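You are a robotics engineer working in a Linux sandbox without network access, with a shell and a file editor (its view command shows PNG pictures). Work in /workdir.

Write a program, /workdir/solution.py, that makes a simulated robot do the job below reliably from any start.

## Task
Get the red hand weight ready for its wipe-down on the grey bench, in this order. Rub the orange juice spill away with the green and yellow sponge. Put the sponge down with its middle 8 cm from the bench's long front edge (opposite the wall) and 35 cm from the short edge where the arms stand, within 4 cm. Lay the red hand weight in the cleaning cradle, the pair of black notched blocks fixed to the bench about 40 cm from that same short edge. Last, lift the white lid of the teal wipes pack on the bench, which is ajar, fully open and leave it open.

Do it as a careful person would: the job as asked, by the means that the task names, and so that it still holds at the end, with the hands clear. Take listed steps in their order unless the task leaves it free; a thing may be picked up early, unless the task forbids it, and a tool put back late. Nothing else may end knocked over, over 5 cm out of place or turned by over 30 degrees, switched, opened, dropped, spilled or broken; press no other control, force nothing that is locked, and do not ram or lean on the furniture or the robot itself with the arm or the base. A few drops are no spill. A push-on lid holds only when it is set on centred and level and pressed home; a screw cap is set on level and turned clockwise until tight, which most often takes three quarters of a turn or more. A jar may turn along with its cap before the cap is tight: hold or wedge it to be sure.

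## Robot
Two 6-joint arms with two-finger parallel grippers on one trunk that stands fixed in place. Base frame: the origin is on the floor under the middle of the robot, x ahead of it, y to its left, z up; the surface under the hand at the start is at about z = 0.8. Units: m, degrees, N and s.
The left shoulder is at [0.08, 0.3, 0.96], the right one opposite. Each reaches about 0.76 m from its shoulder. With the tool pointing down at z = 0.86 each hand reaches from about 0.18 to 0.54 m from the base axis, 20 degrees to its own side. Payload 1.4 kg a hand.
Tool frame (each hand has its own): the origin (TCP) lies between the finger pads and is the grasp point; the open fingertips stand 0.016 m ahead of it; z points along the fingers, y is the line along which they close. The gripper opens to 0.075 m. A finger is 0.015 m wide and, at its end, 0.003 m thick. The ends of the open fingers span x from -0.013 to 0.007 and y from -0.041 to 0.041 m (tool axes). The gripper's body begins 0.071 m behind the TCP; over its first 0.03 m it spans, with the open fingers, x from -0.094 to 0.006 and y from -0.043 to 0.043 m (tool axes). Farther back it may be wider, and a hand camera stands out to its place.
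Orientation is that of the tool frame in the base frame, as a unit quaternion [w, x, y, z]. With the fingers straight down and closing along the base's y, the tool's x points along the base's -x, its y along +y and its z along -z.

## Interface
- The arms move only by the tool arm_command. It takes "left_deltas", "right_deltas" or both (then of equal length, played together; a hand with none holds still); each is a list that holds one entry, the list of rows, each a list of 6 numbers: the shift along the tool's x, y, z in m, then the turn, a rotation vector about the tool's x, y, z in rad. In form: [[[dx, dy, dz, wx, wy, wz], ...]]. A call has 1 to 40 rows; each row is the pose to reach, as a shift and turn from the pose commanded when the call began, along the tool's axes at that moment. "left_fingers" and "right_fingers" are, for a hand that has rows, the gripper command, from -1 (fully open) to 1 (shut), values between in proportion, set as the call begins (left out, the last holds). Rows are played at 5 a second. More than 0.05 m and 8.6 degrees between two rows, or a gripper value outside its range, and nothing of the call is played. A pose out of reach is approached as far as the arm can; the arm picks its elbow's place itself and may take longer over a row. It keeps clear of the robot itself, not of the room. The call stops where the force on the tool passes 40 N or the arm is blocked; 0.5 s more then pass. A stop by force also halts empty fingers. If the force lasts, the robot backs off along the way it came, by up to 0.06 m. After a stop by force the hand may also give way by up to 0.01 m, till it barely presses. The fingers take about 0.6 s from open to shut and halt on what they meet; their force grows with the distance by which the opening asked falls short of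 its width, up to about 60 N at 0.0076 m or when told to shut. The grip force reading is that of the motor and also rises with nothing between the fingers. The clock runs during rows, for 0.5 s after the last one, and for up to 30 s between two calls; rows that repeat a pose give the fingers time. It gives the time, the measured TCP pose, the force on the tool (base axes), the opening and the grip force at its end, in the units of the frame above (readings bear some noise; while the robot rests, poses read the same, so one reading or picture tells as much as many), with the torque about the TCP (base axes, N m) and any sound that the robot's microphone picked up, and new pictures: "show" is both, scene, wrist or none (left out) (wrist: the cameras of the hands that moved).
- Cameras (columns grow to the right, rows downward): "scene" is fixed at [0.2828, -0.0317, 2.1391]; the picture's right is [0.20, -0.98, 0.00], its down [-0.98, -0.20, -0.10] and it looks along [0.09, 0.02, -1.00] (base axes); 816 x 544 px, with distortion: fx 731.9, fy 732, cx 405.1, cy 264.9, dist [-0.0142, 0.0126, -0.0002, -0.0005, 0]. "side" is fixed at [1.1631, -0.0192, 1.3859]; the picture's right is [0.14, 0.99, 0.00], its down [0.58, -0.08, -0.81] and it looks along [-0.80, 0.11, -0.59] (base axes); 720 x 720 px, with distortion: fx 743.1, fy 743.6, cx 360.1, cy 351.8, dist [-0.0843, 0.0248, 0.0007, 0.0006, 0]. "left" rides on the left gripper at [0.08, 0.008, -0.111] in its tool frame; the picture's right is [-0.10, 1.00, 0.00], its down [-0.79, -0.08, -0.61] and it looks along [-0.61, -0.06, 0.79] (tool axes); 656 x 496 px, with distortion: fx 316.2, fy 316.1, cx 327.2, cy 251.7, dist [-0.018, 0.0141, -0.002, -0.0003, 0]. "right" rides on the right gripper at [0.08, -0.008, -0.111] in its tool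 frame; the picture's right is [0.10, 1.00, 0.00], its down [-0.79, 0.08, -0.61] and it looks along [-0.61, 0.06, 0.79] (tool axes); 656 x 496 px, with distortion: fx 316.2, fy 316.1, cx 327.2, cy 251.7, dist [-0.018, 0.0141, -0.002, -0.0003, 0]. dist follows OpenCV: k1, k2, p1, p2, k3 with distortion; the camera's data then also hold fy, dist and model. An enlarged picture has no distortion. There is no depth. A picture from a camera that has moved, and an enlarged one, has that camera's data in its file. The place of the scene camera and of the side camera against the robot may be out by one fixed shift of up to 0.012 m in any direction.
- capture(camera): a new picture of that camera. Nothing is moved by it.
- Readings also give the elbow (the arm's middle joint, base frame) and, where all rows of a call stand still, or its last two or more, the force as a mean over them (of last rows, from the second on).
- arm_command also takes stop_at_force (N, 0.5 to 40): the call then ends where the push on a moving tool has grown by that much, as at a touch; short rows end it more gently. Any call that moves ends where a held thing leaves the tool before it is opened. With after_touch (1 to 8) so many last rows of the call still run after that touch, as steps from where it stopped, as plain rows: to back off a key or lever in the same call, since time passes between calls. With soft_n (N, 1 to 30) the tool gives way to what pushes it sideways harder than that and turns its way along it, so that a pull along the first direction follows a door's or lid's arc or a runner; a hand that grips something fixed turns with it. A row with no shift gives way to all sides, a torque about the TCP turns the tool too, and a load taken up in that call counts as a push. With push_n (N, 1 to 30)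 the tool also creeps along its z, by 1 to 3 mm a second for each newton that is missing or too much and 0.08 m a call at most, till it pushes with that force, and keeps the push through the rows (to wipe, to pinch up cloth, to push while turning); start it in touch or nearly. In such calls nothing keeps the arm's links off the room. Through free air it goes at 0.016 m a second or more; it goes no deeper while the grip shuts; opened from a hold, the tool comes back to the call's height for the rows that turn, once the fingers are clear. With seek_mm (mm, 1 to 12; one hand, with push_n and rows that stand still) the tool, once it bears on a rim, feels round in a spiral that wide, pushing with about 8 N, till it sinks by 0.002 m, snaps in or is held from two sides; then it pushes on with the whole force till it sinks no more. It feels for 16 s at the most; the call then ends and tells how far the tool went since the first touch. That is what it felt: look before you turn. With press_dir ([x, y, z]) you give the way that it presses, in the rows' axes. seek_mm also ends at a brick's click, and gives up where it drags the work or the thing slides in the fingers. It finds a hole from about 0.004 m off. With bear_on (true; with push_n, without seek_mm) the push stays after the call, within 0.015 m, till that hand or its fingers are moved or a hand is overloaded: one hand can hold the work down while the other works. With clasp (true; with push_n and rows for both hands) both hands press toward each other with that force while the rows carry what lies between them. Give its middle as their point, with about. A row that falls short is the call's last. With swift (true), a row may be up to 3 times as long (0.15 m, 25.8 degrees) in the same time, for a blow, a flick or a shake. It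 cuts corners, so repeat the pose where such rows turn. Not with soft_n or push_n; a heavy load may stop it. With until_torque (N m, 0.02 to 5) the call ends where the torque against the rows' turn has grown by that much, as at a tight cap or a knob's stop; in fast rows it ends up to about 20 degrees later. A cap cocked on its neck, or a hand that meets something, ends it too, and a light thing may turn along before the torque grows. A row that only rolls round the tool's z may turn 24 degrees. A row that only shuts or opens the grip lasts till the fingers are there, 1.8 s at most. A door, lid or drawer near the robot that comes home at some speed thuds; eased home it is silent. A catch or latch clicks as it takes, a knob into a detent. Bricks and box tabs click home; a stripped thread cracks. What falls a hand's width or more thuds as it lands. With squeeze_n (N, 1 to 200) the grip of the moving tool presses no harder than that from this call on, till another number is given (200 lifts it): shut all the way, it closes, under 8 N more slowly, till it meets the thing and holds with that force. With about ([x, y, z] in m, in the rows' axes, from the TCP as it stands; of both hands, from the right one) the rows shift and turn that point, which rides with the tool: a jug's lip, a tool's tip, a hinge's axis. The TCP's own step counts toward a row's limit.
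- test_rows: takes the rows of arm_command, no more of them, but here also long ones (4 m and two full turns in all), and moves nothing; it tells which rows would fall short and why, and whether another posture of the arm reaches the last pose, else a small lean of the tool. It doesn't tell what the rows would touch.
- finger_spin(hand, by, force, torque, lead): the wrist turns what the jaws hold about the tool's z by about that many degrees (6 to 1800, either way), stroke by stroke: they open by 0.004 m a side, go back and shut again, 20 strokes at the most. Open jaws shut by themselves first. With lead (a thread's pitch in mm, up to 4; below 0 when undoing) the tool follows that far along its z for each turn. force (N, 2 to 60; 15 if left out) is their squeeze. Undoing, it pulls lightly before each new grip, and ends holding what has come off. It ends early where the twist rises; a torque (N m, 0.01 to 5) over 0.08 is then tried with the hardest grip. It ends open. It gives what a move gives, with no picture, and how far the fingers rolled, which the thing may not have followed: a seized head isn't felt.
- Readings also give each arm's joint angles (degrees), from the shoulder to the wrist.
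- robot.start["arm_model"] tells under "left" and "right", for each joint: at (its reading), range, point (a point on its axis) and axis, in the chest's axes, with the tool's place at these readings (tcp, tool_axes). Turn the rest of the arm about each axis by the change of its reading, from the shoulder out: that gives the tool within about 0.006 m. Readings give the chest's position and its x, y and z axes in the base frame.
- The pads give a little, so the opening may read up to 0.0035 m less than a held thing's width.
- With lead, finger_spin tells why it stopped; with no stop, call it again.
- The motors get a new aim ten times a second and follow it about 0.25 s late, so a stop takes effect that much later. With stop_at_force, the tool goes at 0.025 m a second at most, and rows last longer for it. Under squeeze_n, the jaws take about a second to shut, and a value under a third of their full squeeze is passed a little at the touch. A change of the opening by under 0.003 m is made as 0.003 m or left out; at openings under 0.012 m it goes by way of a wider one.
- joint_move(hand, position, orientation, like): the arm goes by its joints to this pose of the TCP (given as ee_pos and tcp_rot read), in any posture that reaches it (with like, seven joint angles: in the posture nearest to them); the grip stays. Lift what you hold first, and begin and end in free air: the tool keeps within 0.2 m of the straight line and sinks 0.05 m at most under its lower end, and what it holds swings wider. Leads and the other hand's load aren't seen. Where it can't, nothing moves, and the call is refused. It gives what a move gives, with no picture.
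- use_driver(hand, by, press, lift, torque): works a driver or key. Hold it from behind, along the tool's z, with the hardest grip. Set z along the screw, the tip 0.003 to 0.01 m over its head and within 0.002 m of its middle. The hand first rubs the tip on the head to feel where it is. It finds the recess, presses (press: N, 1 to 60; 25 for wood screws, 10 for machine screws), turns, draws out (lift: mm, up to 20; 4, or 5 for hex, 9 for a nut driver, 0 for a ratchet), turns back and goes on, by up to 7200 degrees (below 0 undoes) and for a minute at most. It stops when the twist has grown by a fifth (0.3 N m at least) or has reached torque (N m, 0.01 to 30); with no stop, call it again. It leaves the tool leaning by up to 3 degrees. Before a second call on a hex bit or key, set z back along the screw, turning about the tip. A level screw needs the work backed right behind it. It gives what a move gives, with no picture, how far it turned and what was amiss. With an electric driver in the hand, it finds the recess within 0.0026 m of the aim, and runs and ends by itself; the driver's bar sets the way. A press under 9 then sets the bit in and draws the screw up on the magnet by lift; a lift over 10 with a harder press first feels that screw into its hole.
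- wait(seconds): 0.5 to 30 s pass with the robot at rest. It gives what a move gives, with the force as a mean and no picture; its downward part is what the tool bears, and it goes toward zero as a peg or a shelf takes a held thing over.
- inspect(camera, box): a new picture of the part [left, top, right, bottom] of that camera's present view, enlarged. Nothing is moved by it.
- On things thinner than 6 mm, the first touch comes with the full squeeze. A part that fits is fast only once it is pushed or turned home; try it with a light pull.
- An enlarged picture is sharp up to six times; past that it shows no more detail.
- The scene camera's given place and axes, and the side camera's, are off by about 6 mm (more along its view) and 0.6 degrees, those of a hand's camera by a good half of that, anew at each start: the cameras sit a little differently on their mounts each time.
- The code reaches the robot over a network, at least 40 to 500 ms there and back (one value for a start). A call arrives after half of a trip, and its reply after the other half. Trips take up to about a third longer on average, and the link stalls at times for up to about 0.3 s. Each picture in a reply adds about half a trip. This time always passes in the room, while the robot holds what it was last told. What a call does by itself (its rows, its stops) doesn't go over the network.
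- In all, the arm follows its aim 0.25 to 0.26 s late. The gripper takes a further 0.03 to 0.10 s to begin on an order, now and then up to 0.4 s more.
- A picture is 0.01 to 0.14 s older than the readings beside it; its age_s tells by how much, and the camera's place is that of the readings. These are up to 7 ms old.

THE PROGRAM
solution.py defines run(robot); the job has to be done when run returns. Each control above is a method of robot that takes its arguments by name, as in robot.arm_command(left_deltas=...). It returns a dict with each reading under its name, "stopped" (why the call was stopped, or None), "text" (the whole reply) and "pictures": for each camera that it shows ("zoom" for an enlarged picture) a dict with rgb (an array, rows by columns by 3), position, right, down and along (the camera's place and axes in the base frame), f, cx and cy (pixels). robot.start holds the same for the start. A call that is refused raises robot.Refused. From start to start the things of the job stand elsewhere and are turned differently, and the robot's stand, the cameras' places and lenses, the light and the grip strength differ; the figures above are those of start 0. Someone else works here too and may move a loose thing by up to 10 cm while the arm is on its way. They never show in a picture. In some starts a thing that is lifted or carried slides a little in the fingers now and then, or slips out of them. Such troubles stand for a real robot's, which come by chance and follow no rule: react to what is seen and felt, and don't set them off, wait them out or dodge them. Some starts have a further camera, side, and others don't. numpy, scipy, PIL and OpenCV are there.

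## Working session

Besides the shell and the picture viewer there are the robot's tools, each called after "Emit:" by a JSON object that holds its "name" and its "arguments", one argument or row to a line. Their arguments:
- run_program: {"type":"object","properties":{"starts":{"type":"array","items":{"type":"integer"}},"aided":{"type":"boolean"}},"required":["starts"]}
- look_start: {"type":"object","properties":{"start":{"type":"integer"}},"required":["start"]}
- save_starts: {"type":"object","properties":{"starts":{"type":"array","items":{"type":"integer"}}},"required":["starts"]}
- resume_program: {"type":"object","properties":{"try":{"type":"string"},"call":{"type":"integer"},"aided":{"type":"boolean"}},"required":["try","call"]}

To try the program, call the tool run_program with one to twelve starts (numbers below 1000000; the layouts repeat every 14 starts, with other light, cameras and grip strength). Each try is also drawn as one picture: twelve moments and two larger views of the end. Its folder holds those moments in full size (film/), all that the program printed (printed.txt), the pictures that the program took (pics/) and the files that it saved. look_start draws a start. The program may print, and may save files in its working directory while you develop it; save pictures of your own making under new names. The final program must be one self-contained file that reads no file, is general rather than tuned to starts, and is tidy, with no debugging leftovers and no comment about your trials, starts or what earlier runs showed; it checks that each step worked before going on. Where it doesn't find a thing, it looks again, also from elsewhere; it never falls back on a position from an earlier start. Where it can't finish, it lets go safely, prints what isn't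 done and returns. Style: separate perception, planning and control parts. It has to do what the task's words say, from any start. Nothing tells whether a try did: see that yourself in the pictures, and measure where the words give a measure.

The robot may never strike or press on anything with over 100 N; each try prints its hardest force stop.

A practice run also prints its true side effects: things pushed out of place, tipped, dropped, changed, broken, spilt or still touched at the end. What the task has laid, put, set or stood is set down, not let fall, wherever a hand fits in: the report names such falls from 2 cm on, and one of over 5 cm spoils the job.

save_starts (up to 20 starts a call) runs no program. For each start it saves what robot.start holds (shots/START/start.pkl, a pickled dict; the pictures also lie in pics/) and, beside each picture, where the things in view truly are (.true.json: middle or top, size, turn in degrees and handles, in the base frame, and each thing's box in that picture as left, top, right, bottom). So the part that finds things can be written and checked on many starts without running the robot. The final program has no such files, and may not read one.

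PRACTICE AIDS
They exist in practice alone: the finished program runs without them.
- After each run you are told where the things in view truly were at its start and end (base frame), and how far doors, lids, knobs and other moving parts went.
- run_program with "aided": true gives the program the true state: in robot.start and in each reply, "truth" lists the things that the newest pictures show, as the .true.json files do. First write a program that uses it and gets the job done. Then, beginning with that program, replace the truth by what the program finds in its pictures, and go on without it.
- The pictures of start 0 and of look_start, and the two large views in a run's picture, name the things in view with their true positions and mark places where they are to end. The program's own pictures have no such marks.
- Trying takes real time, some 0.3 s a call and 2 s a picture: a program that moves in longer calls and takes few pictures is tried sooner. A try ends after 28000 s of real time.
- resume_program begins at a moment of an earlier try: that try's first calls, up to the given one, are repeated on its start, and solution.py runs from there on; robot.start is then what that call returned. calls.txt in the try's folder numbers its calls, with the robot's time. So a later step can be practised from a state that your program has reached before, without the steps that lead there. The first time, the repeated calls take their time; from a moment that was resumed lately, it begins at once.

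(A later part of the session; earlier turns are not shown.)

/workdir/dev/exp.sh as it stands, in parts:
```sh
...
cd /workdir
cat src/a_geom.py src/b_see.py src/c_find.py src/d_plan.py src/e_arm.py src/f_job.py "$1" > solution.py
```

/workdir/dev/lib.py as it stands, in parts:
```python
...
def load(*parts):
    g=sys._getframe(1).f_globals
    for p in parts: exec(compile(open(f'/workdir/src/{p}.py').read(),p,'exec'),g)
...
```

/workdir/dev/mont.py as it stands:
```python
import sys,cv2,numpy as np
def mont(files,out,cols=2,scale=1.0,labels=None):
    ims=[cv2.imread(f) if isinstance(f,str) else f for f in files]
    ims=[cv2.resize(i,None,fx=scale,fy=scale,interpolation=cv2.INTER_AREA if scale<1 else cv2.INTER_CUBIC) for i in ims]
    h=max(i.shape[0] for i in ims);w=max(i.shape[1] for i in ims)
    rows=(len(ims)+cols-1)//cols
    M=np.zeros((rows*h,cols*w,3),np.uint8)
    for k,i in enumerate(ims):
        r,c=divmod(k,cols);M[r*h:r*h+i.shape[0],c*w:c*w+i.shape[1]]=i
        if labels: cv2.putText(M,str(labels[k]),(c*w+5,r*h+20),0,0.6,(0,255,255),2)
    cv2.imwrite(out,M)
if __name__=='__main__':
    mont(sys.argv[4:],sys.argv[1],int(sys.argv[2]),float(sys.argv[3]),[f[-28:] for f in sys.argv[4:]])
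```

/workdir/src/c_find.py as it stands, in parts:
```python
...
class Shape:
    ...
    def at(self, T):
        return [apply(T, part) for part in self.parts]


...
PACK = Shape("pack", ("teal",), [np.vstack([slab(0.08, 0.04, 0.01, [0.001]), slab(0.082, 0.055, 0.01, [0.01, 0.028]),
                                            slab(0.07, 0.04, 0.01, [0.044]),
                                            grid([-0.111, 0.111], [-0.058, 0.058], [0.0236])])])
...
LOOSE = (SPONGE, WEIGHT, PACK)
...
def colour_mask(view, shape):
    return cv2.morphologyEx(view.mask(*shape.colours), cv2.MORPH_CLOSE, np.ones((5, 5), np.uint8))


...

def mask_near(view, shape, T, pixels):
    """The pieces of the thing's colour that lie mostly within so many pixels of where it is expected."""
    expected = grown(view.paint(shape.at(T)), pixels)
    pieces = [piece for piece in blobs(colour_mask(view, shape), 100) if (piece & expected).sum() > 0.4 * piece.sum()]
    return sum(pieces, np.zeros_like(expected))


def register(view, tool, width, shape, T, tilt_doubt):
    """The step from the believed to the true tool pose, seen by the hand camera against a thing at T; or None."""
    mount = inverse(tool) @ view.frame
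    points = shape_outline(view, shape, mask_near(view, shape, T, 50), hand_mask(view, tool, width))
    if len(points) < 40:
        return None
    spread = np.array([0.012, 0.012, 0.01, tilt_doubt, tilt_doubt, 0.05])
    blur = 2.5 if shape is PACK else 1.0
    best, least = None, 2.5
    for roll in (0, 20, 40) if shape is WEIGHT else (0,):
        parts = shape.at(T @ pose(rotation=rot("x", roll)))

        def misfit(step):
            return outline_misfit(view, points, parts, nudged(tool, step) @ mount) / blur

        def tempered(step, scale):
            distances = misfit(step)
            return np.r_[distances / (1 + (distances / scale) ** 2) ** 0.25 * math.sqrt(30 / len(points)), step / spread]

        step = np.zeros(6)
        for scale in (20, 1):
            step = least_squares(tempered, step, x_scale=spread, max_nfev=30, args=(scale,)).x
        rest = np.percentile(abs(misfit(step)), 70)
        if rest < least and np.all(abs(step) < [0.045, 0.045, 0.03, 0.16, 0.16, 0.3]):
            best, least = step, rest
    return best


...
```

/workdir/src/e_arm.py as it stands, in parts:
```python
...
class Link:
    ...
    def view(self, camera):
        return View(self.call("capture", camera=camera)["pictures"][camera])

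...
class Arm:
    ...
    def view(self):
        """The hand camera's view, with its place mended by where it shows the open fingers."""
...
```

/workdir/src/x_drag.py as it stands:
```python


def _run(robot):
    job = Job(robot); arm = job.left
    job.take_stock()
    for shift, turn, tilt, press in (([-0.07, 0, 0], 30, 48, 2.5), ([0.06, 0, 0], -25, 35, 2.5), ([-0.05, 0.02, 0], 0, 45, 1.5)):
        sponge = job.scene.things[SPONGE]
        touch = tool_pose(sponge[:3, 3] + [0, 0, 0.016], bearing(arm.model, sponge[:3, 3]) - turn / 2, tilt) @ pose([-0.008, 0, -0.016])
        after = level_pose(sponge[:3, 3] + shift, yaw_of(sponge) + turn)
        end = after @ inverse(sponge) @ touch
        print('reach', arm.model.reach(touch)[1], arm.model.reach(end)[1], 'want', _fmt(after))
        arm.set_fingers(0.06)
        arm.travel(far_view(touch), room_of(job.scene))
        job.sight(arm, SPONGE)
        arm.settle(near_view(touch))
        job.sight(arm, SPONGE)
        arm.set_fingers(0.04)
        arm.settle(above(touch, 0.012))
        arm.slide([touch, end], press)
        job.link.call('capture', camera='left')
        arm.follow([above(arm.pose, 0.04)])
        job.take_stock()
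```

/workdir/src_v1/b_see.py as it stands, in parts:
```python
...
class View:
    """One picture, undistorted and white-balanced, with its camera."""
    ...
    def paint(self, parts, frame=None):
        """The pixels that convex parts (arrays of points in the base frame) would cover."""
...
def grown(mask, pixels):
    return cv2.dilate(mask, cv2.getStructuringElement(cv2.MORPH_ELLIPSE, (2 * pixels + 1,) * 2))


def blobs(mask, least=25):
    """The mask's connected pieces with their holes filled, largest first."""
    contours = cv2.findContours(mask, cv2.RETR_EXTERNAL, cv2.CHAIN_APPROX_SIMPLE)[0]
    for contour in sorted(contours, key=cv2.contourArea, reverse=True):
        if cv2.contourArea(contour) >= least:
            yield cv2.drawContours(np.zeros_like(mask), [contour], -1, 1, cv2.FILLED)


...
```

```bash
cd /workdir; cat src/f_job.py; cat dev/tsim.py dev/tplan.py dev/lib.py
```

```text
# ---------------------------------------------------------------- control: the job

class Job:
    """Looks, does the first step that is still open, and looks again, until all is done."""

    PARKS = {"left": tool_pose([0.3, 0.5, 1.0], 40, 20), "right": tool_pose([0.3, -0.3, 1.02], 0, 20)}
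    LOOKOUTS = {"left": tool_pose([0.3, 0.24, 1.08], -25, 0), "right": tool_pose([0.3, -0.16, 1.08], 25, 0)}
    MOST_TRIES, MOST_STAGINGS = 9, 5

    def __init__(self, robot):
        self.link = Link(robot)
        self.left, self.right = Arm(self.link, "left"), Arm(self.link, "right")
        self.cameras = [camera for camera in ("scene", "side") if camera in robot.start["pictures"]]
        self.scene, self.overview, self.stain = None, None, None
        self.wipes, self.stagings, self.lid_lifted = 0, 0, False
        self.steps = [("rub the spill away", self.use_sponge), ("put the sponge down at its place", self.use_sponge),
                      ("lay the weight in the cradle", self.cradle_weight), ("open the lid", self.open_lid)]
        self.to_do = self.steps

    # Looking

    def views(self):
        """Views of the whole bench, each from another place."""
        yield self.overview
        for camera in self.cameras[1:]:
            yield self.link.view(camera)
        for arm in (self.left, self.right):
            arm.go_high(self.LOOKOUTS[arm.side])
            view = arm.view()
            arm.go_high(self.PARKS[arm.side])
            yield view

    def close_view(self, point, radius):
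        return self.link.close_view(self.cameras[0], point, radius)

    def survey(self):
        """Finds the things anew, with the arms out of the way."""
        self.overview, things = self.link.view(self.cameras[0]), {}
        for view in self.views():
            if self.scene is None:
                cradle = find_cradle(view)
                bench = None if cradle is None else find_bench(view, cradle)
                if bench is None:
                    continue
                self.scene = Scene(bench, cradle, {}, NO_POINTS)
            for shape in LOOSE:
                T = None if shape in things else find(view, shape, lambda point: self.scene.on_bench(point, -0.02))
                if T is not None:
                    things[shape] = facing_arms(T) if shape is PACK else T
            if len(things) == len(LOOSE):
                self.scene.things = things
                return
        raise Setback("not found: " + ", ".join(shape.name for shape in LOOSE if shape not in things))

    def look_for_spill(self):
        """Looks over the whole bench until the juice is found; once it has been wiped, closely at what is left."""
        scene = self.scene
        covered = [part for shape, T in scene.things.items() for part in shape.at(T)]
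        covered.append(np.vstack([apply(lid_pose(scene.things[PACK], angle), LID) for angle in (0, scene.lid)]))
        covered += [apply(arm.pose, arm.points()) for arm in (self.left, self.right) if arm.held]
        if self.stain is None:
            for view in self.views():
                scene.spill = find_spill(view, scene.in_work_area, covered)
                if len(scene.spill):
                    self.stain = scene.spill
                    return
            raise Setback("not found: spill")
        if self.wipes:
            view = self.close_view(self.stain.mean(axis=0), 0.13)
            scene.spill = find_spill(view, lambda point: near_patch(self.stain, point, 0.025), covered)
            if self.wipes > 4 and len(scene.spill) and np.ptp(scene.spill, axis=0).max() < 0.012:
                scene.spill = NO_POINTS

    def take_stock(self):
        """Gets the hands out of the way, looks at everything, and keeps the steps that are not done."""
        for arm in (self.left, self.right):
            self.let_go(arm)
        self.survey()
        self.look_for_spill()
        scene = self.scene
        if self.lid_lifted:
            scene.lid = measure_lid(self.close_view(apply(scene.things[PACK], HINGE), 0.11), scene.things[PACK])
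        done = [not len(scene.spill), scene.sponge_is_placed(), scene.weight_is_seated(), scene.lid > LID_OPEN - 5]
        self.to_do = [step for step, is_done in zip(self.steps, done) if not is_done]

    def sight(self, arm, shape):
        """Makes sure that nothing has been moved, and then finds the hand's true place against a thing."""
        view = self.link.view(self.cameras[0])
        for other, T in self.scene.things.items():
            if has_moved(self.overview, view, other, T):
                raise Setback(f"the {other.name} has been moved")
        return arm.sight(shape, self.scene.things[shape])

    # Moving

    def approach(self, arm, shape, plan, make_plan):
        """Brings the open hand to just short of a plan's first pose, looking and planning again on the way."""
        for _ in range(3):
            if plan.ease < LEAST_EASE:
                raise Setback(f"the {shape.name} can't be reached")
            arm.set_fingers(max(plan.opening, AROUND_HANDLE))
            arm.travel(far_view(plan.poses[0]), room_of(self.scene))
            self.sight(arm, shape)
            plan = make_plan()
            if plan.ease > LEAST_EASE and abs(arm.model.reach(far_view(plan.poses[0]))[0] - arm.posture).max() < 30:
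                break
        else:
            raise Setback(f"the {shape.name} can't be reached")
        for _ in range(3):
            arm.settle(near_view(plan.poses[0]))
            if self.sight(arm, shape) < 0.006:
                break
        if abs(arm.width - plan.opening) > 0.005:
            arm.set_fingers(plan.opening)
        return plan

    def grasp(self, arm, shape, plan):
        arm.settle(backed(plan.poses[0], 0.035), 0.008)
        arm.settle(plan.poses[0], 0.008)
        arm.set_fingers(ON_SPONGE if shape is SPONGE else SHUT)
        if not arm.grips or shape is WEIGHT and arm.width > 0.035:
            arm.set_fingers(plan.opening)
            arm.follow([near_view(plan.poses[0])])
            raise Setback(f"the {shape.name} is not well in the fingers")
        arm.held, arm.hold = shape, plan.hold
        self.scene = self.scene.without(shape)

    def set_down(self, arm, place, press):
        arm.carry(place, room_of(self.scene), press)
        arm.check_landed(place)

    def bring_weight(self, arm, make_plan):
        """Takes the weight to where the plan wants it, still holding it there; gives the tool's pose."""
        plan = self.approach(arm, WEIGHT, make_plan(), make_plan)
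        self.grasp(arm, WEIGHT, plan)
        self.set_down(arm, plan.poses[1], press=1)
        return plan.poses[1]

    def stage_weight(self, keep_off, ease):
        """Has the left arm lay the weight elsewhere, if that promises better than ease for the right one."""
        arm = self.left
        plan = plan_staging(arm.model, self.right.model, self.scene, keep_off)
        if self.stagings == self.MOST_STAGINGS or plan.ease < LEAST_EASE or plan.then.ease < ease:
            return False
        self.stagings += 1
        self.bring_weight(arm, lambda: plan_weight_move(arm.model, self.scene, arm.posture, plan.poses[0]))
        arm.release()
        return True

    def let_go(self, arm):
        """Sets down whatever the hand still holds, and gets the arm out of the way."""
        if arm.held:
            below = above(arm.pose, BENCH_Z + arm.held.rest - (arm.pose @ arm.hold)[2, 3])
            try:
                if arm.grips:
                    arm.drive(*arm.landing(arm.pose, below, 1))
            finally:
                arm.release()
        arm.go_high(self.PARKS[arm.side])

    # The steps

    def use_sponge(self):
        """Wipes up what is left of the juice and puts the sponge at its goal, or first makes that possible."""
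        arm, bare = self.left, self.scene.without(WEIGHT)

        def make_plan(scene=self.scene):
            return plan_sponge(arm.model, scene, arm.posture)

        plan = make_plan()
        freer = make_plan(bare) if plan.ease < GOOD_EASE else plan
        if freer.ease > max(plan.ease, 0) + 0.1 and self.stage_weight(sponge_sweep(arm.model, bare, freer), -math.inf):
            return
        plan = self.approach(arm, SPONGE, plan, make_plan)
        if plan.then:
            self.turn_sponge(arm, plan.poses)
            return
        self.grasp(arm, SPONGE, plan)
        place = plan_sponge_put(arm.model, self.scene, arm.hold, self.scene.sponge_goal()).poses[0]
        for press in (4, 6, 8):
            if len(self.scene.spill):
                self.wipe(arm, press)
            arm.carry(place, room_of(self.scene))
            arm.check_grip()
            self.look_for_spill()
            if not len(self.scene.spill):
                break
        arm.drive(*arm.landing(arm.pose, place, 1.5))
        arm.check_landed(place)
        arm.release()

    @staticmethod
    def turn_sponge(arm, poses):
        arm.set_fingers(SHUT)
        arm.follow([above(poses[0], 0.025)])
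        arm.settle(poses[0])
        arm.follow(poses[1:], pace=0.006)
        arm.follow([above(backed(arm.pose, 0.02), 0.04)])

    def wipe(self, arm, press):
        poses = plan_wipe(arm.model, self.scene, arm.hold).poses
        self.set_down(arm, poses[0], press)
        self.wipes += 1
        for start, end in zip(poses[::2], poses[1::2]):
            arm.slide([start, end, start], press)
            arm.check_grip()

    def cradle_weight(self):
        """Lays the weight in the cradle, and before letting go mends how far along it lies."""
        arm, seat = self.right, self.scene.cradle @ SEAT

        def make_plan():
            return plan_weight_grasp(arm.model, self.scene, arm.posture)

        ease = make_plan().ease
        if ease < GOOD_EASE and self.stage_weight(NO_POINTS, ease + 0.1):
            return
        place = self.bring_weight(arm, make_plan)
        free_end = -seat[:3, 0] * np.sign(seat[:3, 0] @ place[:3, 0])
        for _ in range(2):
            hand = apply(arm.pose, hand_points(arm.width))
            overhang = measure_overhang(self.close_view(seat[:3, 3], 0.13), seat, free_end, hand)
            if overhang is None or not 0.009 < abs(overhang) < 0.04:
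                break
            place = shifted(place, -overhang * free_end)
            self.set_down(arm, place, press=1)
        arm.release()

    def open_lid(self):
        """Swings the lid over, and presses it on until the fingers meet its stop."""
        arm = max((self.right, self.left), key=lambda arm: plan_lid(arm.model, self.scene).ease)
        plan = plan_lid(arm.model, self.scene)
        if plan.ease < 0:
            raise Setback("the lid can't be reached")
        view, entry, *arc = plan.poses
        arm.set_fingers(SHUT)
        arm.travel(view, room_of(self.scene))
        for _ in range(3):
            if self.sight(arm, PACK) < 0.008:
                break
            arm.settle(view)
        arm.settle(entry)
        arm.settle(arc[0], 0.008)
        self.lid_lifted = True
        arm.follow(arc[1:], pace=0.006)
        for sunk in np.arange(0.008, 0.036, 0.007):
            arm.follow([above(arc[-1], -sunk)], pace=0.005)
            if arm.pose[2, 3] > arc[-1][2, 3] - sunk + 0.008:
                break
        arm.follow([above(backed(arm.pose, 0.03), 0.035)])

    # The whole

    def attempt(self, action):
        try:
            action()
        except (Setback, self.link.robot.Refused) as setback:
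            print("Setback:", setback)
            return False
        return True

    def run(self):
        tries = collections.Counter()
        while any(self.attempt(self.take_stock) for _ in range(3)) and self.to_do:
            name, step = self.to_do[0]
            tries[name] += 1
            if tries[name] > self.MOST_TRIES:
                break
            self.attempt(step)
        print("Not done: " + "; ".join(name for name, _ in self.to_do) if self.to_do else "All done.")


def run(robot):
    Job(robot).run()
from tplan import *
import random
BODY={WEIGHT:grid(np.linspace(-.083,.083,8),[-.03,0,.03],[-.015]),SPONGE:grid(np.linspace(-.045,.045,5),[-.03,0,.03],[0]),PACK:grid(np.linspace(-.11,.11,8),[-.058,0,.058],[.012])}
def shove(sc,shape,rng):
    parts=[(sc.cradle,p) for p in CRADLE.parts]+[(T,p) for s,T in sc.things.items() if s is not shape for p in s.parts]
    c=sc.cradle[:3,3]*[1,1,0]
    parts+=[(pose(c+[dx,dy,.8]),grid([-r,r],[-r,r],[0,.1])) for dx,dy,r in ((-.32,-.27,.04),(-.2,-.27,.035))]
    room=Boxes(parts)
    for _ in range(200):
        a=rng.uniform(0,6.283); d=rng.uniform(.04,.1); T=shifted(sc.things[shape],[d*math.cos(a),d*math.sin(a),0]); p=apply(T,BODY[shape])
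        if room.clearance(p).min()>.012 and all(sc.on_bench(x,.005) for x in p) and (not len(sc.spill) or Boxes([(T,q) for q in shape.parts]).clearance(sc.spill+[0,0,.012]).min()>0): return sc.with_thing(shape,T)
    return sc
def sim(k,seed):
    rng=random.Random(seed); s,sc=truescene(k); L,R=Kinematics(s,'left'),Kinematics(s,'right')
    for K in (L,R): K.error=np.r_[[rng.gauss(0,.009) for _ in range(3)],[rng.gauss(0,.04) for _ in range(3)]]
    ql=L.solve(tool_pose([.3,.5,1],40,20))[0]; qr=R.solve(tool_pose([.3,-.3,1.02],0,20))[0]
    when=rng.choice(['S','W0','W1','P']); log=[f'{k} #{seed} {when}']; st=[0]; least=[1]
    def note(n,e): log.append(f'{n} {e:.2f}'); least[0]=min(least[0],e)
    def stage(sc,keep,ease):
        p=plan_staging(L,R,sc,keep)
        if st[0]==5 or p.ease<LEAST_EASE or p.then.ease<ease: log.append('nostage'); return None
        st[0]+=1; note('stage',p.ease); return sc.with_thing(WEIGHT,p.poses[0])
    if when=='S': sc=shove(sc,SPONGE,rng)
    if when=='W0': sc=shove(sc,WEIGHT,rng)
    log.append(f'S {P(sc.things[SPONGE])} W {P(sc.things[WEIGHT])}')
    for t in range(9):
        bare=sc.without(WEIGHT); p=plan_sponge(L,sc,ql); fr=plan_sponge(L,bare,ql) if p.ease<GOOD_EASE else p
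        if fr.ease>max(p.ease,0)+.1:
            n=stage(sc,sponge_sweep(L,bare,fr),-math.inf)
            if n: sc=n; continue
        if p.ease<LEAST_EASE: return f'FAIL sponge {p.ease:.2f} bare {fr.ease:.2f} | '+' | '.join(log)
        if p.then:
            note('turn',p.ease); T=p.then.poses[0]@p.then.hold; sc=sc.with_thing(SPONGE,level_pose([*T[:2,3],.816],yaw_of(T))); continue
        note('sponge',p.ease); break
    else: return 'FAIL loop | '+' | '.join(log)
    sc=replace(sc.with_thing(SPONGE,level_pose(sc.sponge_goal(),-5)),spill=NO_POINTS)
    for t in range(9):
        p=plan_weight_grasp(R,sc,qr)
        if p.ease<GOOD_EASE:
            n=stage(sc,NO_POINTS,p.ease+.1)
            if n: sc=n; continue
        if when=='W1' and p.ease>LEAST_EASE: when=''; sc=shove(sc,WEIGHT,rng); log.append(f'W {P(sc.things[WEIGHT])}'); continue
        if p.ease<LEAST_EASE: return f'FAIL weight {p.ease:.2f} | '+' | '.join(log)
        note('weight',p.ease); break
    else: return 'FAIL loop | '+' | '.join(log)
    sc=sc.with_thing(WEIGHT,sc.cradle@SEAT)
    if when=='P': sc=shove(sc,PACK,rng); log.append(f'P {P(sc.things[PACK])}')
    e=max(plan_lid(K,sc).ease for K in (L,R)); note('lid',e)
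    return ('FAIL lid' if e<0 else 'LOW' if least[0]<.25 else 'ok')+' | '+' | '.join(log)
if __name__=='__main__':
    from multiprocessing import Pool
    seeds=[int(a) for a in sys.argv[1:]]
    if len(seeds)==2: seeds=range(*seeds)
    with Pool(2) as pool:
        for r in pool.starmap(sim,[(i%14,i) for i in seeds],1): print(r)
from lib import *
load('a_geom','b_see','c_find','d_plan')
from tfind import truepose
def truescene(k):
    s,T=shot(k); W,S=truepose(T); c=np.array(T['right cleaning cradle']['top'])*[1,1,0]+[0,0,.8]
    sp=c+[-.08,.2,0]+np.array([(.038*math.cos(a),.044*math.sin(a),0) for a in np.arange(0,6.28,.3)])
    return s,Scene(pose(c+[-.4,.4,0]),level_pose(c,90),{WEIGHT:W,SPONGE:S,PACK:level_pose([*T['wipes pack']['centre'][:2],.8],90)},sp)
def desc(arm,p):
    if not len(p.poses): return 'none'
    T=p.poses[0]; return f'{p.ease:.2f} q{arm.reach(T)[0].round().astype(int)} tilt {math.degrees(math.acos(-T[2,2])):.0f}'+(' TURN' if p.then else '')
def P(T): return 'None' if T is None else f'{T[:2,3].round(2)} {yaw_of(T):.0f}'
def un(p): return (p.poses[0] if len(p.poses) else None,p.ease,p.then.ease)
def study(s,sc,name):
    L,R=Kinematics(s,'left'),Kinematics(s,'right'); t0=time.time()
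    ql=L.solve(tool_pose([.3,.5,1],40,20))[0]; qr=R.solve(tool_pose([.3,-.3,1.02],0,20))[0]
    p=plan_sponge(L,sc,ql); o=f'{name} S {P(sc.things[SPONGE])} W {P(sc.things[WEIGHT])}: '+desc(L,p); e1=p.ease
    if p.ease<GOOD_EASE:
        bare=plan_sponge(L,sc.without(WEIGHT),ql); o+=f' bare {bare.ease:.2f}'
        if bare.ease>max(0,p.ease)+0.1:
            sw=sponge_sweep(L,sc.without(WEIGHT),bare); opts=[(g,*un(plan_staging(g,R,sc,sw))) for g in (L,R)]
            for g,t,a,b in opts: o+=f' | {"LR"[g is R]} {P(t)} {a:.2f} {b:.2f}'+('' if t is None else f' -> {plan_sponge(L,sc.with_thing(WEIGHT,t),ql).ease:.2f}')
            g,t,a,b=max(opts,key=lambda x:min(x[2],GOOD_EASE)+np.clip(x[3],0,GOOD_EASE))
            if t is not None: sc=sc.with_thing(WEIGHT,t); e1=min(a,plan_sponge(L,sc,ql).ease)
    print(o,f'{time.time()-t0:.1f}s'); t0=time.time()
    sc=replace(sc.with_thing(SPONGE,level_pose(sc.sponge_goal(),-5)),spill=np.zeros((0,3))); puts=cradle_puts(R,sc)
    p=plan_weight_grasp(R,sc,qr,puts); o='      weight '+desc(R,p); e2=p.ease
    if p.ease>0:
        qs=[R.reach(T)[0] for T in p.poses]; o+=f' t{p.tilt} l{p.lean} put {qs[1].round()} sag '+str([round(1000*np.linalg.norm((R.forward(q+R.sag(q,9.8*UP))-R.forward(q))[:3,3])) for q in qs])
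    if p.ease<GOOD_EASE:
        t,a,b=un(plan_staging(L,R,sc,np.zeros((0,3)))); o+=f' STAGE {P(t)} {a:.2f} {b:.2f}'; e2=max(e2,min(a,b))
    sc=sc.with_thing(WEIGHT,sc.cradle@SEAT)
    print(o,'regrasp',round(plan_weight_grasp(R,sc,qr,puts).ease,2),'lid',round(plan_lid(R,sc).ease,2),f'{time.time()-t0:.1f}s',flush=True)
    return e1,e2
if __name__=='__main__':
  for k in map(int,sys.argv[1:]) if sys.argv[1:] else range(14): study(*truescene(k),k)
import pickle,json,glob,os,sys,time
sys.path.insert(0,'/workdir/dev')
from mont import mont
def load(*parts):
    g=sys._getframe(1).f_globals
    for p in parts: exec(compile(open(f'/workdir/src/{p}.py').read(),p,'exec'),g)
def shot(k):
    s=pickle.load(open(f'/workdir/shots/{k}/start.pkl','rb')); T={}
    for f in glob.glob(f'/workdir/shots/{k}/pics/*.true.json'):
        for t in json.load(open(f))['things']: T[t['name']]=t
    return s,T
```

```bash
cd /workdir; cat dev/showreg.py; cat runs/016_start6/printed.txt | head -30; cd dev; python3 showreg.py 016_start6
```

```text
from lib import *
load('a_geom','b_see','c_find','d_plan')
class U(pickle.Unpickler):
    def find_class(self,m,n):
        try: return super().find_class(m,n)
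        except Exception: return object
L=U(open(f'../runs/{sys.argv[1]}/log.pkl','rb')).load()
ims=[]
for i,e in enumerate(L):
    if e.get('kind')=='reg' and (len(sys.argv)==2 or str(e['n']) in sys.argv[2:]):
        cap=[x for x in L[:i] if x.get('kind')=='capture'][-1]; v=View(cap['pictures'][cap['args']['camera']]); v.frame=e['frame']
        shape={s.name:s for s in LOOSE}[e['shape']]
        im=np.clip(v.rgb*140,0,255).astype(np.uint8)
        step=register(v,e['tool'],e['width'],shape,e['T'],e['doubt']); print(e['n'],e['step'],step)
        cv2.drawContours(im,cv2.findContours(v.paint(shape.at(e['T'])),0,1)[0],-1,(255,0,255),1)
        if step is not None: cv2.drawContours(im,cv2.findContours(v.paint(shape.at(e['T']),nudged(e['tool'],step)@inverse(e['tool'])@v.frame),0,1)[0],-1,(0,255,255),1)
        for p in shape_outline(v,shape,mask_near(v,shape,e['T'],50),hand_mask(v,e['tool'],e['width'])): im[int(p[1]),int(p[0])]=(255,255,255)
        ims.append(im)
while len(ims)%3 and len(ims)>3: ims.append(ims[0]*0)
cv2.imwrite('/tmp/r.png',np.vstack([np.hstack(ims[i:i+3]) for i in range(0,len(ims),3)])[...,::-1])
   [3] survey sponge T([0.675, 0.227, 0.816] yaw 95) weight T([0.432, 0.101, 0.826] yaw 126) pack T([0.48, -0.115, 0.8] yaw 90) cradle T([0.731, -0.131, 0.8] yaw 90) goal [0.682 0.194]
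   [3] look_for_spill (array([0.075, 0.088]), array([0.652, 0.074]))
reach 0.059534179915044394 0.11062679532979736 want T([0.605, 0.227, 0.816] yaw 125)
   register failed
Traceback (most recent call last):
  File "solution.py", line 1467, in run
    try: _run(robot)
         ~~~~^^^^^^^
  File "solution.py", line 1484, in _run
    job.sight(arm, SPONGE)
    ~~~~~~~~~^^^^^^^^^^^^^
  File "solution.py", line 1219, in sight
    return arm.sight(shape, self.scene.things[shape])
           ~~~~~~~~~^^^^^^^^^^^^^^^^^^^^^^^^^^^^^^^^^
  File "solution.py", line 1421, in g
    r = f(self, *a, **k)
  File "solution.py", line 1122, in sight
    raise Setback(f"the {shape.name} is not where it was seen")
<run_path>.Setback: the sponge is not where it was seen
calls 7 real 35
7 None None
```

View /tmp/r.png

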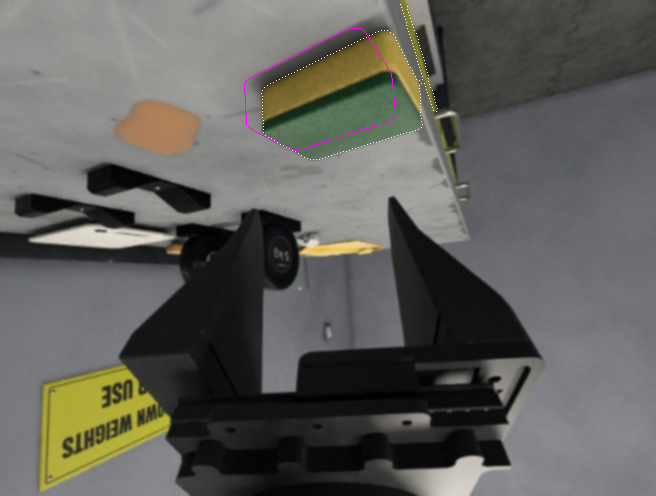

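```bash
cd /workdir; python3 - <<'E'
import re
s=open('src/c_find.py').read()
old=s[s.index('def mask_near'):s.index('def register')]
new='''def mask_near(view, shape, T, pixels):
    """The pieces of the thing's colour that lie mostly within so many pixels of where it is expected, without thin strips."""
    expected, mask = grown(view.paint(shape.at(T)), pixels), colour_mask(view, shape)
    if shape is not PACK:
        radius = max(2, round(0.005 * view.focal[0] / np.linalg.norm(T[:3, 3] - view.frame[:3, 3])))
        filled = sum(blobs(mask, 100), np.zeros_like(mask))
        mask = filled & grown(1 - grown(1 - filled, radius), radius + 4)
    pieces = [piece for piece in blobs(mask, 100) if (piece & expected).sum() > 0.4 * piece.sum()]
    return sum(pieces, np.zeros_like(expected))


'''
open('src/c_find.py','w').write(s.replace(old,new))
E
cat > dev/treg.py <<'E'
from lib import *
load('a_geom','b_see','c_find','d_plan')
class U(pickle.Unpickler):
    def find_class(self,m,n):
        try: return super().find_class(m,n)
        except Exception: return object
for run in sys.argv[1:]:
    L=U(open(f'{run}/log.pkl','rb')).load()
    for i,e in enumerate(L):
        if e.get('kind')=='reg':
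            cap=[x for x in L[:i] if x.get('kind')=='capture'][-1]; v=View(cap['pictures'][cap['args']['camera']]); v.frame=e['frame']
            shape={s.name:s for s in LOOSE}[e['shape']]
            step=register(v,e['tool'],e['width'],shape,e['T'],e['doubt'])
            if step is None or e['step'] is None: print(run[-12:],e['n'],e['shape'],'old',e['step'],'new',step)
            else:
                d=step-e['step']
                if abs(d[:3]).max()>.001 or abs(d[3:]).max()>.01: print(run[-12:],e['n'],e['shape'],(d[:3]*1000).round(1),np.degrees(d[3:]).round(1))
E
cd dev; python3 treg.py ../runs/014* ../runs/015* ../runs/016*; python3 showreg.py 016_start6
```

```text
s/016_start6 7 sponge old None new [ 0.00877202 -0.01442331 -0.01198824 -0.01150068  0.02755402 -0.02798796]
7 None [ 0.00877202 -0.01442331 -0.01198824 -0.01150068  0.02755402 -0.02798796]
```

```bash
cd /workdir; cat src/{a_geom,b_see,c_find,d_plan,e_arm,f_job,z_dev}.py src/x_drag.py > solution.py
```

```text
(no output)
```

Emit:
{"name": "run_program", "arguments": {
  "starts": [6],
  "aided": true
}}

```text
start 6: the program ran to its end; ended at 91 s after 47 calls; force stops 0; side effects: sponge was laid on the spill, not wiped over it; picture: runs/017_start6/film.png
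truly, at the start (base frame, m): sponge middle [0.673, 0.244, 0.816]; cleaning bench top top [1.03, -0.09, 0.8], turned 90.0 degrees; hand weight middle [0.431, 0.118, 0.826], turned 36.0 degrees; right cleaning cradle top [0.73, -0.11, 0.804], turned 90.0 degrees; bench wipes pack lid middle [0.487, -0.095, 0.873], turned to 30.0 degrees (shut 0.0, open 150.0); paper cup middle [0.41, -0.38, 0.856], turned 90.0 degrees; dial middle [0.53, -0.38, 0.848], turned to 0.0 degrees (shut 0.0, open 355.0); kitchen timer middle [0.53, -0.38, 0.817], turned -180.0 degrees; wet wipe middle [0.48, -0.095, 0.834], its own corners [[0.498, -0.015, 0.833], [0.462, -0.015, 0.834], [0.462, -0.175, 0.834], [0.498, -0.175, 0.833]], 39% lying open; wipes pack middle [0.48, -0.095, 0.823], turned 180.0 degrees; right bench drawer middle [0.627, 0.12, 0.66], slid to 0.0 (shut 0.0, open 0.36)
truly, at the end (base frame, m): sponge middle [0.672, 0.239, 0.816]; cleaning bench top top [1.03, -0.09, 0.8], turned 90.0 degrees; hand weight middle [0.431, 0.118, 0.826], turned 36.0 degrees; right cleaning cradle top [0.73, -0.11, 0.804], turned 90.0 degrees; bench wipes pack lid middle [0.487, -0.095, 0.873], turned to 30.0 degrees (shut 0.0, open 150.0); paper cup middle [0.41, -0.38, 0.856], turned 90.0 degrees; dial middle [0.53, -0.38, 0.848], turned to 0.0 degrees (shut 0.0, open 355.0); kitchen timer middle [0.53, -0.38, 0.817], turned -180.0 degrees; wet wipe middle [0.48, -0.095, 0.834], its own corners [[0.498, -0.015, 0.833], [0.462, -0.015, 0.834], [0.462, -0.175, 0.834], [0.498, -0.175, 0.833]], 39% lying open; wipes pack middle [0.48, -0.095, 0.823], turned 180.0 degrees
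truly, parts that move: bench wipes pack lid turns from 0 (shut) to 150 (open) degrees: 30 at the start, 30 to 30 on the way, 30 at the end; dial turns from 0 (shut) to 355 (open) degrees: 0 at the start, 0 to 0 on the way, 0 at the end; right bench drawer slides from 0 (shut) to 360 (open) mm: 0 at the start, 0 to 0 on the way, 0 at the end; middle bench drawer slides from 0 (shut) to 360 (open) mm: 0 at the start, 0 to 0 on the way, 0 at the end
   [3] survey sponge T([0.675, 0.227, 0.816] yaw 95) weight T([0.432, 0.101, 0.826] yaw 126) pack T([0.48, -0.115, 0.8] yaw 90) cradle T([0.731, -0.131, 0.8] yaw 90) goal [0.682 0.194]
   [3] look_for_spill (array([0.075, 0.088]), array([0.652, 0.074]))
reach 0.05957771553076352 0.11062637048532208 want T([0.605, 0.227, 0.816] yaw 125)
   [7] sight err [  8.8 -15.9 -12.6] [-0.8  1.5 -1.9] mount [  75.     9.2 -109.7] bias [0. 0. 0. 0. 0. 0.]
   [10] sight err [  7.7 -15.4 -11.3] [-0.5  1.4 -1.5] mount [  75.     9.2 -109.7] bias [ 0.   0.1 -0.1  0.   0.   0. ]
   [13] slide p [0.582 0.227 0.825] F [7.4, -1.6, -1.6] w 0.0399 g 0.2 off [-16.8   1.  -23.9] [ 0.7  5.1 -0.3]
   [18] survey weight T([0.431, 0.101, 0.826] yaw 126) pack T([0.48, -0.115, 0.8] yaw 90) sponge T([0.616, 0.247, 0.816] yaw 90) cradle T([0.731, -0.131, 0.8] yaw 90) goal [0.682 0.194]
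   [18] look_for_spill (array([0.075, 0.088]), array([0.652, 0.074]))
reach 0.07686711330080442 0.01887361290834677 want T([0.676, 0.247, 0.816] yaw 65)
   [22] sight err [  9.1   7.1 -36.3] [-0.4  4.1 -1.1] mount [  75.     9.2 -109.7] bias [0. 0. 0. 0. 0. 0.]
   [25] sight err [  7.2   6.8 -33.5] [ 0.1  6.  -0. ] mount [  73.8    9.  -108. ] bias [ 0.   0.1 -0.1 -0.   0.   0. ]
   [29] slide p [0.67  0.251 0.839] F [-0.1, -0.9, 0.3] w 0.0399 g 0.0 off [ -3.2   3.1 -10.7] [ 0.3  1.2 -0. ]
   [33] survey sponge T([0.676, 0.224, 0.816] yaw 89) weight T([0.432, 0.101, 0.826] yaw 126) pack T([0.48, -0.115, 0.8] yaw 90) cradle T([0.731, -0.131, 0.8] yaw 90) goal [0.682 0.194]
   [33] look_for_spill (array([0.075, 0.088]), array([0.652, 0.074]))
reach 0.072901785801323 0.12053272868708073 want T([0.626, 0.244, 0.816] yaw 89)
   [37] sight err [ 14.  -13.5 -12.4] [ 0.1  4.1 -1.6] mount [  73.8    9.  -108. ] bias [0. 0. 0. 0. 0. 0.]
   [40] sight err [  5.7 -17.4 -11.2] [ 0.2  1.4 -0.8] mount [  73.8    9.  -108. ] bias [ 0.1  0.   0.  -0.2  0.   0. ]
   [43] slide p [0.607 0.248 0.827] F [5.3, -0.2, -1.7] w 0.0399 g 0.0 off [-13.1   2.9 -21.6] [ 0.4  4.5 -0. ]
   [47] survey sponge T([0.674, 0.221, 0.816] yaw 84) weight T([0.431, 0.101, 0.826] yaw 126) pack T([0.48, -0.115, 0.8] yaw 90) cradle T([0.731, -0.131, 0.8] yaw 90) goal [0.682 0.194]
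   [47] look_for_spill (array([0.075, 0.088]), array([0.652, 0.074]))
calls 47 real 194
```

```bash
cd /workdir/dev; cat showcalls.py; python3 - <<'E'
from lib import *
class U(pickle.Unpickler):
    def find_class(self,m,n):
        try: return super().find_class(m,n)
        except Exception: return object
L=U(open('../runs/017_start6/log.pkl','rb')).load()
for e in L:
    if e.get('truth'):
        tr=e['truth']; tr=tr['things'] if isinstance(tr,dict) and 'things' in tr else tr
        for t in tr:
            if isinstance(t,dict) and t.get('name')=='sponge': print(e['n'],e['args'].get('camera'),{k:v for k,v in t.items() if k not in('name',)})
E
ls ../runs/017_start6/pics
```

```text
from lib import *
load('a_geom')
class U(pickle.Unpickler):
    def find_class(self,m,n):
        try: return super().find_class(m,n)
        except Exception: return object
L=U(open(f'../runs/{sys.argv[1]}/log.pkl','rb')).load()
a,b=int(sys.argv[2]),int(sys.argv[3])
for e in L:
    if e['kind']=='arm_command' and a<=e['n']<=b:
        side='left' if 'left_deltas' in e['args'] else 'right'; r=e['read']
        print(e['n'],side,'rows',len(e['args'][side+'_deltas'][0]),'fing',e['args'].get(side+'_fingers'),'t',r['clock'],'p',r[side+'_ee_pos'],'w',r[side+'_width'],'g',r[side+'_finger_force'],'F',r[side+'_wrist_force'],'|',r.get('stopped'))
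        if len(sys.argv)>4: print(e['text'])
1 None {'centre': [0.673, 0.244, 0.816], 'corners': [[0.64, 0.286, 0.817], [0.647, 0.197, 0.829], [0.706, 0.202, 0.817], [0.699, 0.291, 0.803]], 'top_z': 0.832}
2 None {'centre': [0.673, 0.244, 0.816], 'corners': [[0.64, 0.286, 0.817], [0.647, 0.197, 0.829], [0.706, 0.202, 0.817], [0.699, 0.291, 0.803]], 'top_z': 0.832}
3 scene {'centre': [0.673, 0.244, 0.816], 'corners': [[0.64, 0.286, 0.817], [0.647, 0.197, 0.829], [0.706, 0.202, 0.817], [0.699, 0.291, 0.803]], 'top_z': 0.832}
4 None {'centre': [0.673, 0.244, 0.816], 'corners': [[0.64, 0.286, 0.817], [0.647, 0.197, 0.829], [0.706, 0.202, 0.817], [0.699, 0.291, 0.803]], 'top_z': 0.832}
5 None {'centre': [0.673, 0.244, 0.816], 'corners': [[0.64, 0.286, 0.817], [0.647, 0.197, 0.829], [0.706, 0.202, 0.817], [0.699, 0.291, 0.803]], 'top_z': 0.832}
6 scene {'centre': [0.673, 0.244, 0.816], 'corners': [[0.64, 0.286, 0.817], [0.647, 0.197, 0.829], [0.706, 0.202, 0.817], [0.699, 0.291, 0.803]], 'top_z': 0.832}
7 left {'centre': [0.673, 0.244, 0.816], 'corners': [[0.64, 0.286, 0.817], [0.647, 0.197, 0.829], [0.706, 0.202, 0.817], [0.699, 0.291, 0.803]], 'top_z': 0.832}
8 None {'centre': [0.673, 0.244, 0.816], 'corners': [[0.64, 0.286, 0.817], [0.647, 0.197, 0.829], [0.706, 0.202, 0.817], [0.699, 0.291, 0.803]], 'top_z': 0.832}
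9 scene {'centre': [0.673, 0.244, 0.816], 'corners': [[0.64, 0.286, 0.817], [0.647, 0.197, 0.829], [0.706, 0.202, 0.817], [0.699, 0.291, 0.803]], 'top_z': 0.832}
10 left {'centre': [0.673, 0.244, 0.816], 'corners': [[0.64, 0.286, 0.817], [0.647, 0.197, 0.829], [0.706, 0.202, 0.817], [0.699, 0.291, 0.803]], 'top_z': 0.832}
11 None {'centre': [0.673, 0.244, 0.816], 'corners': [[0.64, 0.286, 0.817], [0.647, 0.197, 0.829], [0.706, 0.202, 0.817], [0.699, 0.291, 0.803]], 'top_z': 0.832}
12 None {'centre': [0.673, 0.244, 0.816], 'corners': [[0.64, 0.286, 0.817], [0.647, 0.197, 0.829], [0.706, 0.202, 0.817], [0.699, 0.291, 0.803]], 'top_z': 0.832}
13 None {'centre': [0.625, 0.243, 0.833], 'corners': [[0.61, 0.289, 0.852], [0.61, 0.196, 0.851], [0.641, 0.196, 0.813], [0.641, 0.289, 0.814]], 'top_z': 0.865}
14 left {'centre': [0.625, 0.243, 0.833], 'corners': [[0.61, 0.289, 0.852], [0.61, 0.196, 0.851], [0.641, 0.196, 0.813], [0.641, 0.289, 0.814]], 'top_z': 0.865}
15 None {'centre': [0.625, 0.243, 0.833], 'corners': [[0.61, 0.289, 0.852], [0.61, 0.196, 0.851], [0.641, 0.196, 0.813], [0.641, 0.289, 0.814]], 'top_z': 0.865}
16 None {'centre': [0.625, 0.243, 0.833], 'corners': [[0.61, 0.289, 0.852], [0.61, 0.196, 0.851], [0.641, 0.196, 0.813], [0.641, 0.289, 0.814]], 'top_z': 0.865}
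17 scene {'centre': [0.625, 0.243, 0.833], 'corners': [[0.61, 0.289, 0.852], [0.61, 0.196, 0.851], [0.641, 0.196, 0.813], [0.641, 0.289, 0.814]], 'top_z': 0.865}
18 side {'centre': [0.625, 0.243, 0.833], 'corners': [[0.61, 0.289, 0.852], [0.61, 0.196, 0.851], [0.641, 0.196, 0.813], [0.641, 0.289, 0.814]], 'top_z': 0.865}
19 None {'centre': [0.625, 0.243, 0.833], 'corners': [[0.61, 0.289, 0.852], [0.61, 0.196, 0.851], [0.641, 0.196, 0.813], [0.641, 0.289, 0.814]], 'top_z': 0.865}
20 None {'centre': [0.625, 0.243, 0.833], 'corners': [[0.61, 0.289, 0.852], [0.61, 0.196, 0.851], [0.641, 0.196, 0.813], [0.641, 0.289, 0.814]], 'top_z': 0.865}
21 scene {'centre': [0.625, 0.243, 0.833], 'corners': [[0.61, 0.289, 0.852], [0.61, 0.196, 0.851], [0.641, 0.196, 0.813], [0.641, 0.289, 0.814]], 'top_z': 0.865}
22 left {'centre': [0.625, 0.243, 0.833], 'corners': [[0.61, 0.289, 0.852], [0.61, 0.196, 0.851], [0.641, 0.196, 0.813], [0.641, 0.289, 0.814]], 'top_z': 0.865}
23 None {'centre': [0.625, 0.243, 0.833], 'corners': [[0.61, 0.289, 0.852], [0.61, 0.196, 0.851], [0.641, 0.196, 0.813], [0.641, 0.289, 0.814]], 'top_z': 0.865}
24 scene {'centre': [0.625, 0.243, 0.833], 'corners': [[0.61, 0.289, 0.852], [0.61, 0.196, 0.851], [0.641, 0.196, 0.813], [0.641, 0.289, 0.814]], 'top_z': 0.865}
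25 left {'centre': [0.625, 0.243, 0.833], 'corners': [[0.61, 0.289, 0.852], [0.61, 0.196, 0.851], [0.641, 0.196, 0.813], [0.641, 0.289, 0.814]], 'top_z': 0.865}
26 None {'centre': [0.625, 0.243, 0.833], 'corners': [[0.61, 0.289, 0.852], [0.61, 0.196, 0.851], [0.641, 0.196, 0.813], [0.641, 0.289, 0.814]], 'top_z': 0.865}
27 None {'centre': [0.625, 0.243, 0.833], 'corners': [[0.61, 0.289, 0.852], [0.61, 0.196, 0.851], [0.641, 0.196, 0.813], [0.641, 0.289, 0.814]], 'top_z': 0.865}
28 None {'centre': [0.625, 0.243, 0.833], 'corners': [[0.61, 0.289, 0.852], [0.61, 0.196, 0.851], [0.641, 0.196, 0.813], [0.641, 0.289, 0.814]], 'top_z': 0.865}
29 None {'centre': [0.674, 0.242, 0.816], 'corners': [[0.645, 0.287, 0.817], [0.643, 0.198, 0.829], [0.703, 0.196, 0.803], [0.705, 0.286, 0.829]], 'top_z': 0.832}
30 left {'centre': [0.674, 0.242, 0.816], 'corners': [[0.645, 0.287, 0.817], [0.643, 0.198, 0.829], [0.703, 0.196, 0.803], [0.705, 0.286, 0.829]], 'top_z': 0.832}
31 None {'centre': [0.674, 0.242, 0.816], 'corners': [[0.645, 0.287, 0.817], [0.643, 0.198, 0.829], [0.703, 0.196, 0.803], [0.705, 0.286, 0.829]], 'top_z': 0.832}
32 None {'centre': [0.674, 0.242, 0.816], 'corners': [[0.645, 0.287, 0.817], [0.643, 0.198, 0.829], [0.703, 0.196, 0.803], [0.705, 0.286, 0.829]], 'top_z': 0.832}
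33 scene {'centre': [0.674, 0.242, 0.816], 'corners': [[0.645, 0.287, 0.817], [0.643, 0.198, 0.829], [0.703, 0.196, 0.803], [0.705, 0.286, 0.829]], 'top_z': 0.832}
34 None {'centre': [0.674, 0.242, 0.816], 'corners': [[0.645, 0.287, 0.817], [0.643, 0.198, 0.829], [0.703, 0.196, 0.803], [0.705, 0.286, 0.829]], 'top_z': 0.832}
35 None {'centre': [0.674, 0.242, 0.816], 'corners': [[0.645, 0.287, 0.817], [0.643, 0.198, 0.829], [0.703, 0.196, 0.803], [0.705, 0.286, 0.829]], 'top_z': 0.832}
36 scene {'centre': [0.674, 0.242, 0.816], 'corners': [[0.645, 0.287, 0.817], [0.643, 0.198, 0.829], [0.703, 0.196, 0.803], [0.705, 0.286, 0.829]], 'top_z': 0.832}
37 left {'centre': [0.674, 0.242, 0.816], 'corners': [[0.645, 0.287, 0.817], [0.643, 0.198, 0.829], [0.703, 0.196, 0.803], [0.705, 0.286, 0.829]], 'top_z': 0.832}
38 None {'centre': [0.674, 0.242, 0.816], 'corners': [[0.645, 0.287, 0.817], [0.643, 0.198, 0.829], [0.703, 0.196, 0.803], [0.705, 0.286, 0.829]], 'top_z': 0.832}
39 scene {'centre': [0.674, 0.242, 0.816], 'corners': [[0.645, 0.287, 0.817], [0.643, 0.198, 0.829], [0.703, 0.196, 0.803], [0.705, 0.286, 0.829]], 'top_z': 0.832}
40 left {'centre': [0.674, 0.242, 0.816], 'corners': [[0.645, 0.287, 0.817], [0.643, 0.198, 0.829], [0.703, 0.196, 0.803], [0.705, 0.286, 0.829]], 'top_z': 0.832}
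41 None {'centre': [0.674, 0.242, 0.816], 'corners': [[0.645, 0.287, 0.817], [0.643, 0.198, 0.829], [0.703, 0.196, 0.803], [0.705, 0.286, 0.829]], 'top_z': 0.832}
42 None {'centre': [0.674, 0.242, 0.816], 'corners': [[0.645, 0.287, 0.817], [0.643, 0.198, 0.829], [0.703, 0.196, 0.803], [0.705, 0.286, 0.829]], 'top_z': 0.832}
43 None {'centre': [0.672, 0.239, 0.816], 'corners': [[0.638, 0.197, 0.829], [0.697, 0.191, 0.803], [0.707, 0.28, 0.803], [0.647, 0.287, 0.829]], 'top_z': 0.832}
44 left {'centre': [0.672, 0.239, 0.816], 'corners': [[0.638, 0.197, 0.829], [0.697, 0.191, 0.803], [0.707, 0.28, 0.803], [0.647, 0.287, 0.829]], 'top_z': 0.832}
45 None {'centre': [0.672, 0.239, 0.816], 'corners': [[0.638, 0.197, 0.829], [0.697, 0.191, 0.803], [0.707, 0.28, 0.803], [0.647, 0.287, 0.829]], 'top_z': 0.832}
46 None {'centre': [0.672, 0.239, 0.816], 'corners': [[0.638, 0.197, 0.829], [0.697, 0.191, 0.803], [0.707, 0.28, 0.803], [0.647, 0.287, 0.829]], 'top_z': 0.832}
47 scene {'centre': [0.672, 0.239, 0.816], 'corners': [[0.638, 0.197, 0.829], [0.697, 0.191, 0.803], [0.707, 0.28, 0.803], [0.647, 0.287, 0.829]], 'top_z': 0.832}
000_left.json
000_left.png
000_right.json
000_right.png
000_scene.json
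000_scene.png
000_side.json
000_side.png
004_scene.json
004_scene.png
008_scene.json
008_scene.png
009_left.json
009_left.png
011_scene.json
011_scene.png
012_left.json
012_left.png
017_left.json
017_left.png
021_scene.json
021_scene.png
022_side.json
022_side.png
026_scene.json
026_scene.png
027_left.json
027_left.png
029_scene.json
029_scene.png
030_left.json
030_left.png
036_left.json
036_left.png
040_scene.json
040_scene.png
044_scene.json
044_scene.png
045_left.json
045_left.png
047_scene.json
047_scene.png
048_left.json
048_left.png
053_left.json
053_left.png
057_scene.json
057_scene.png
```

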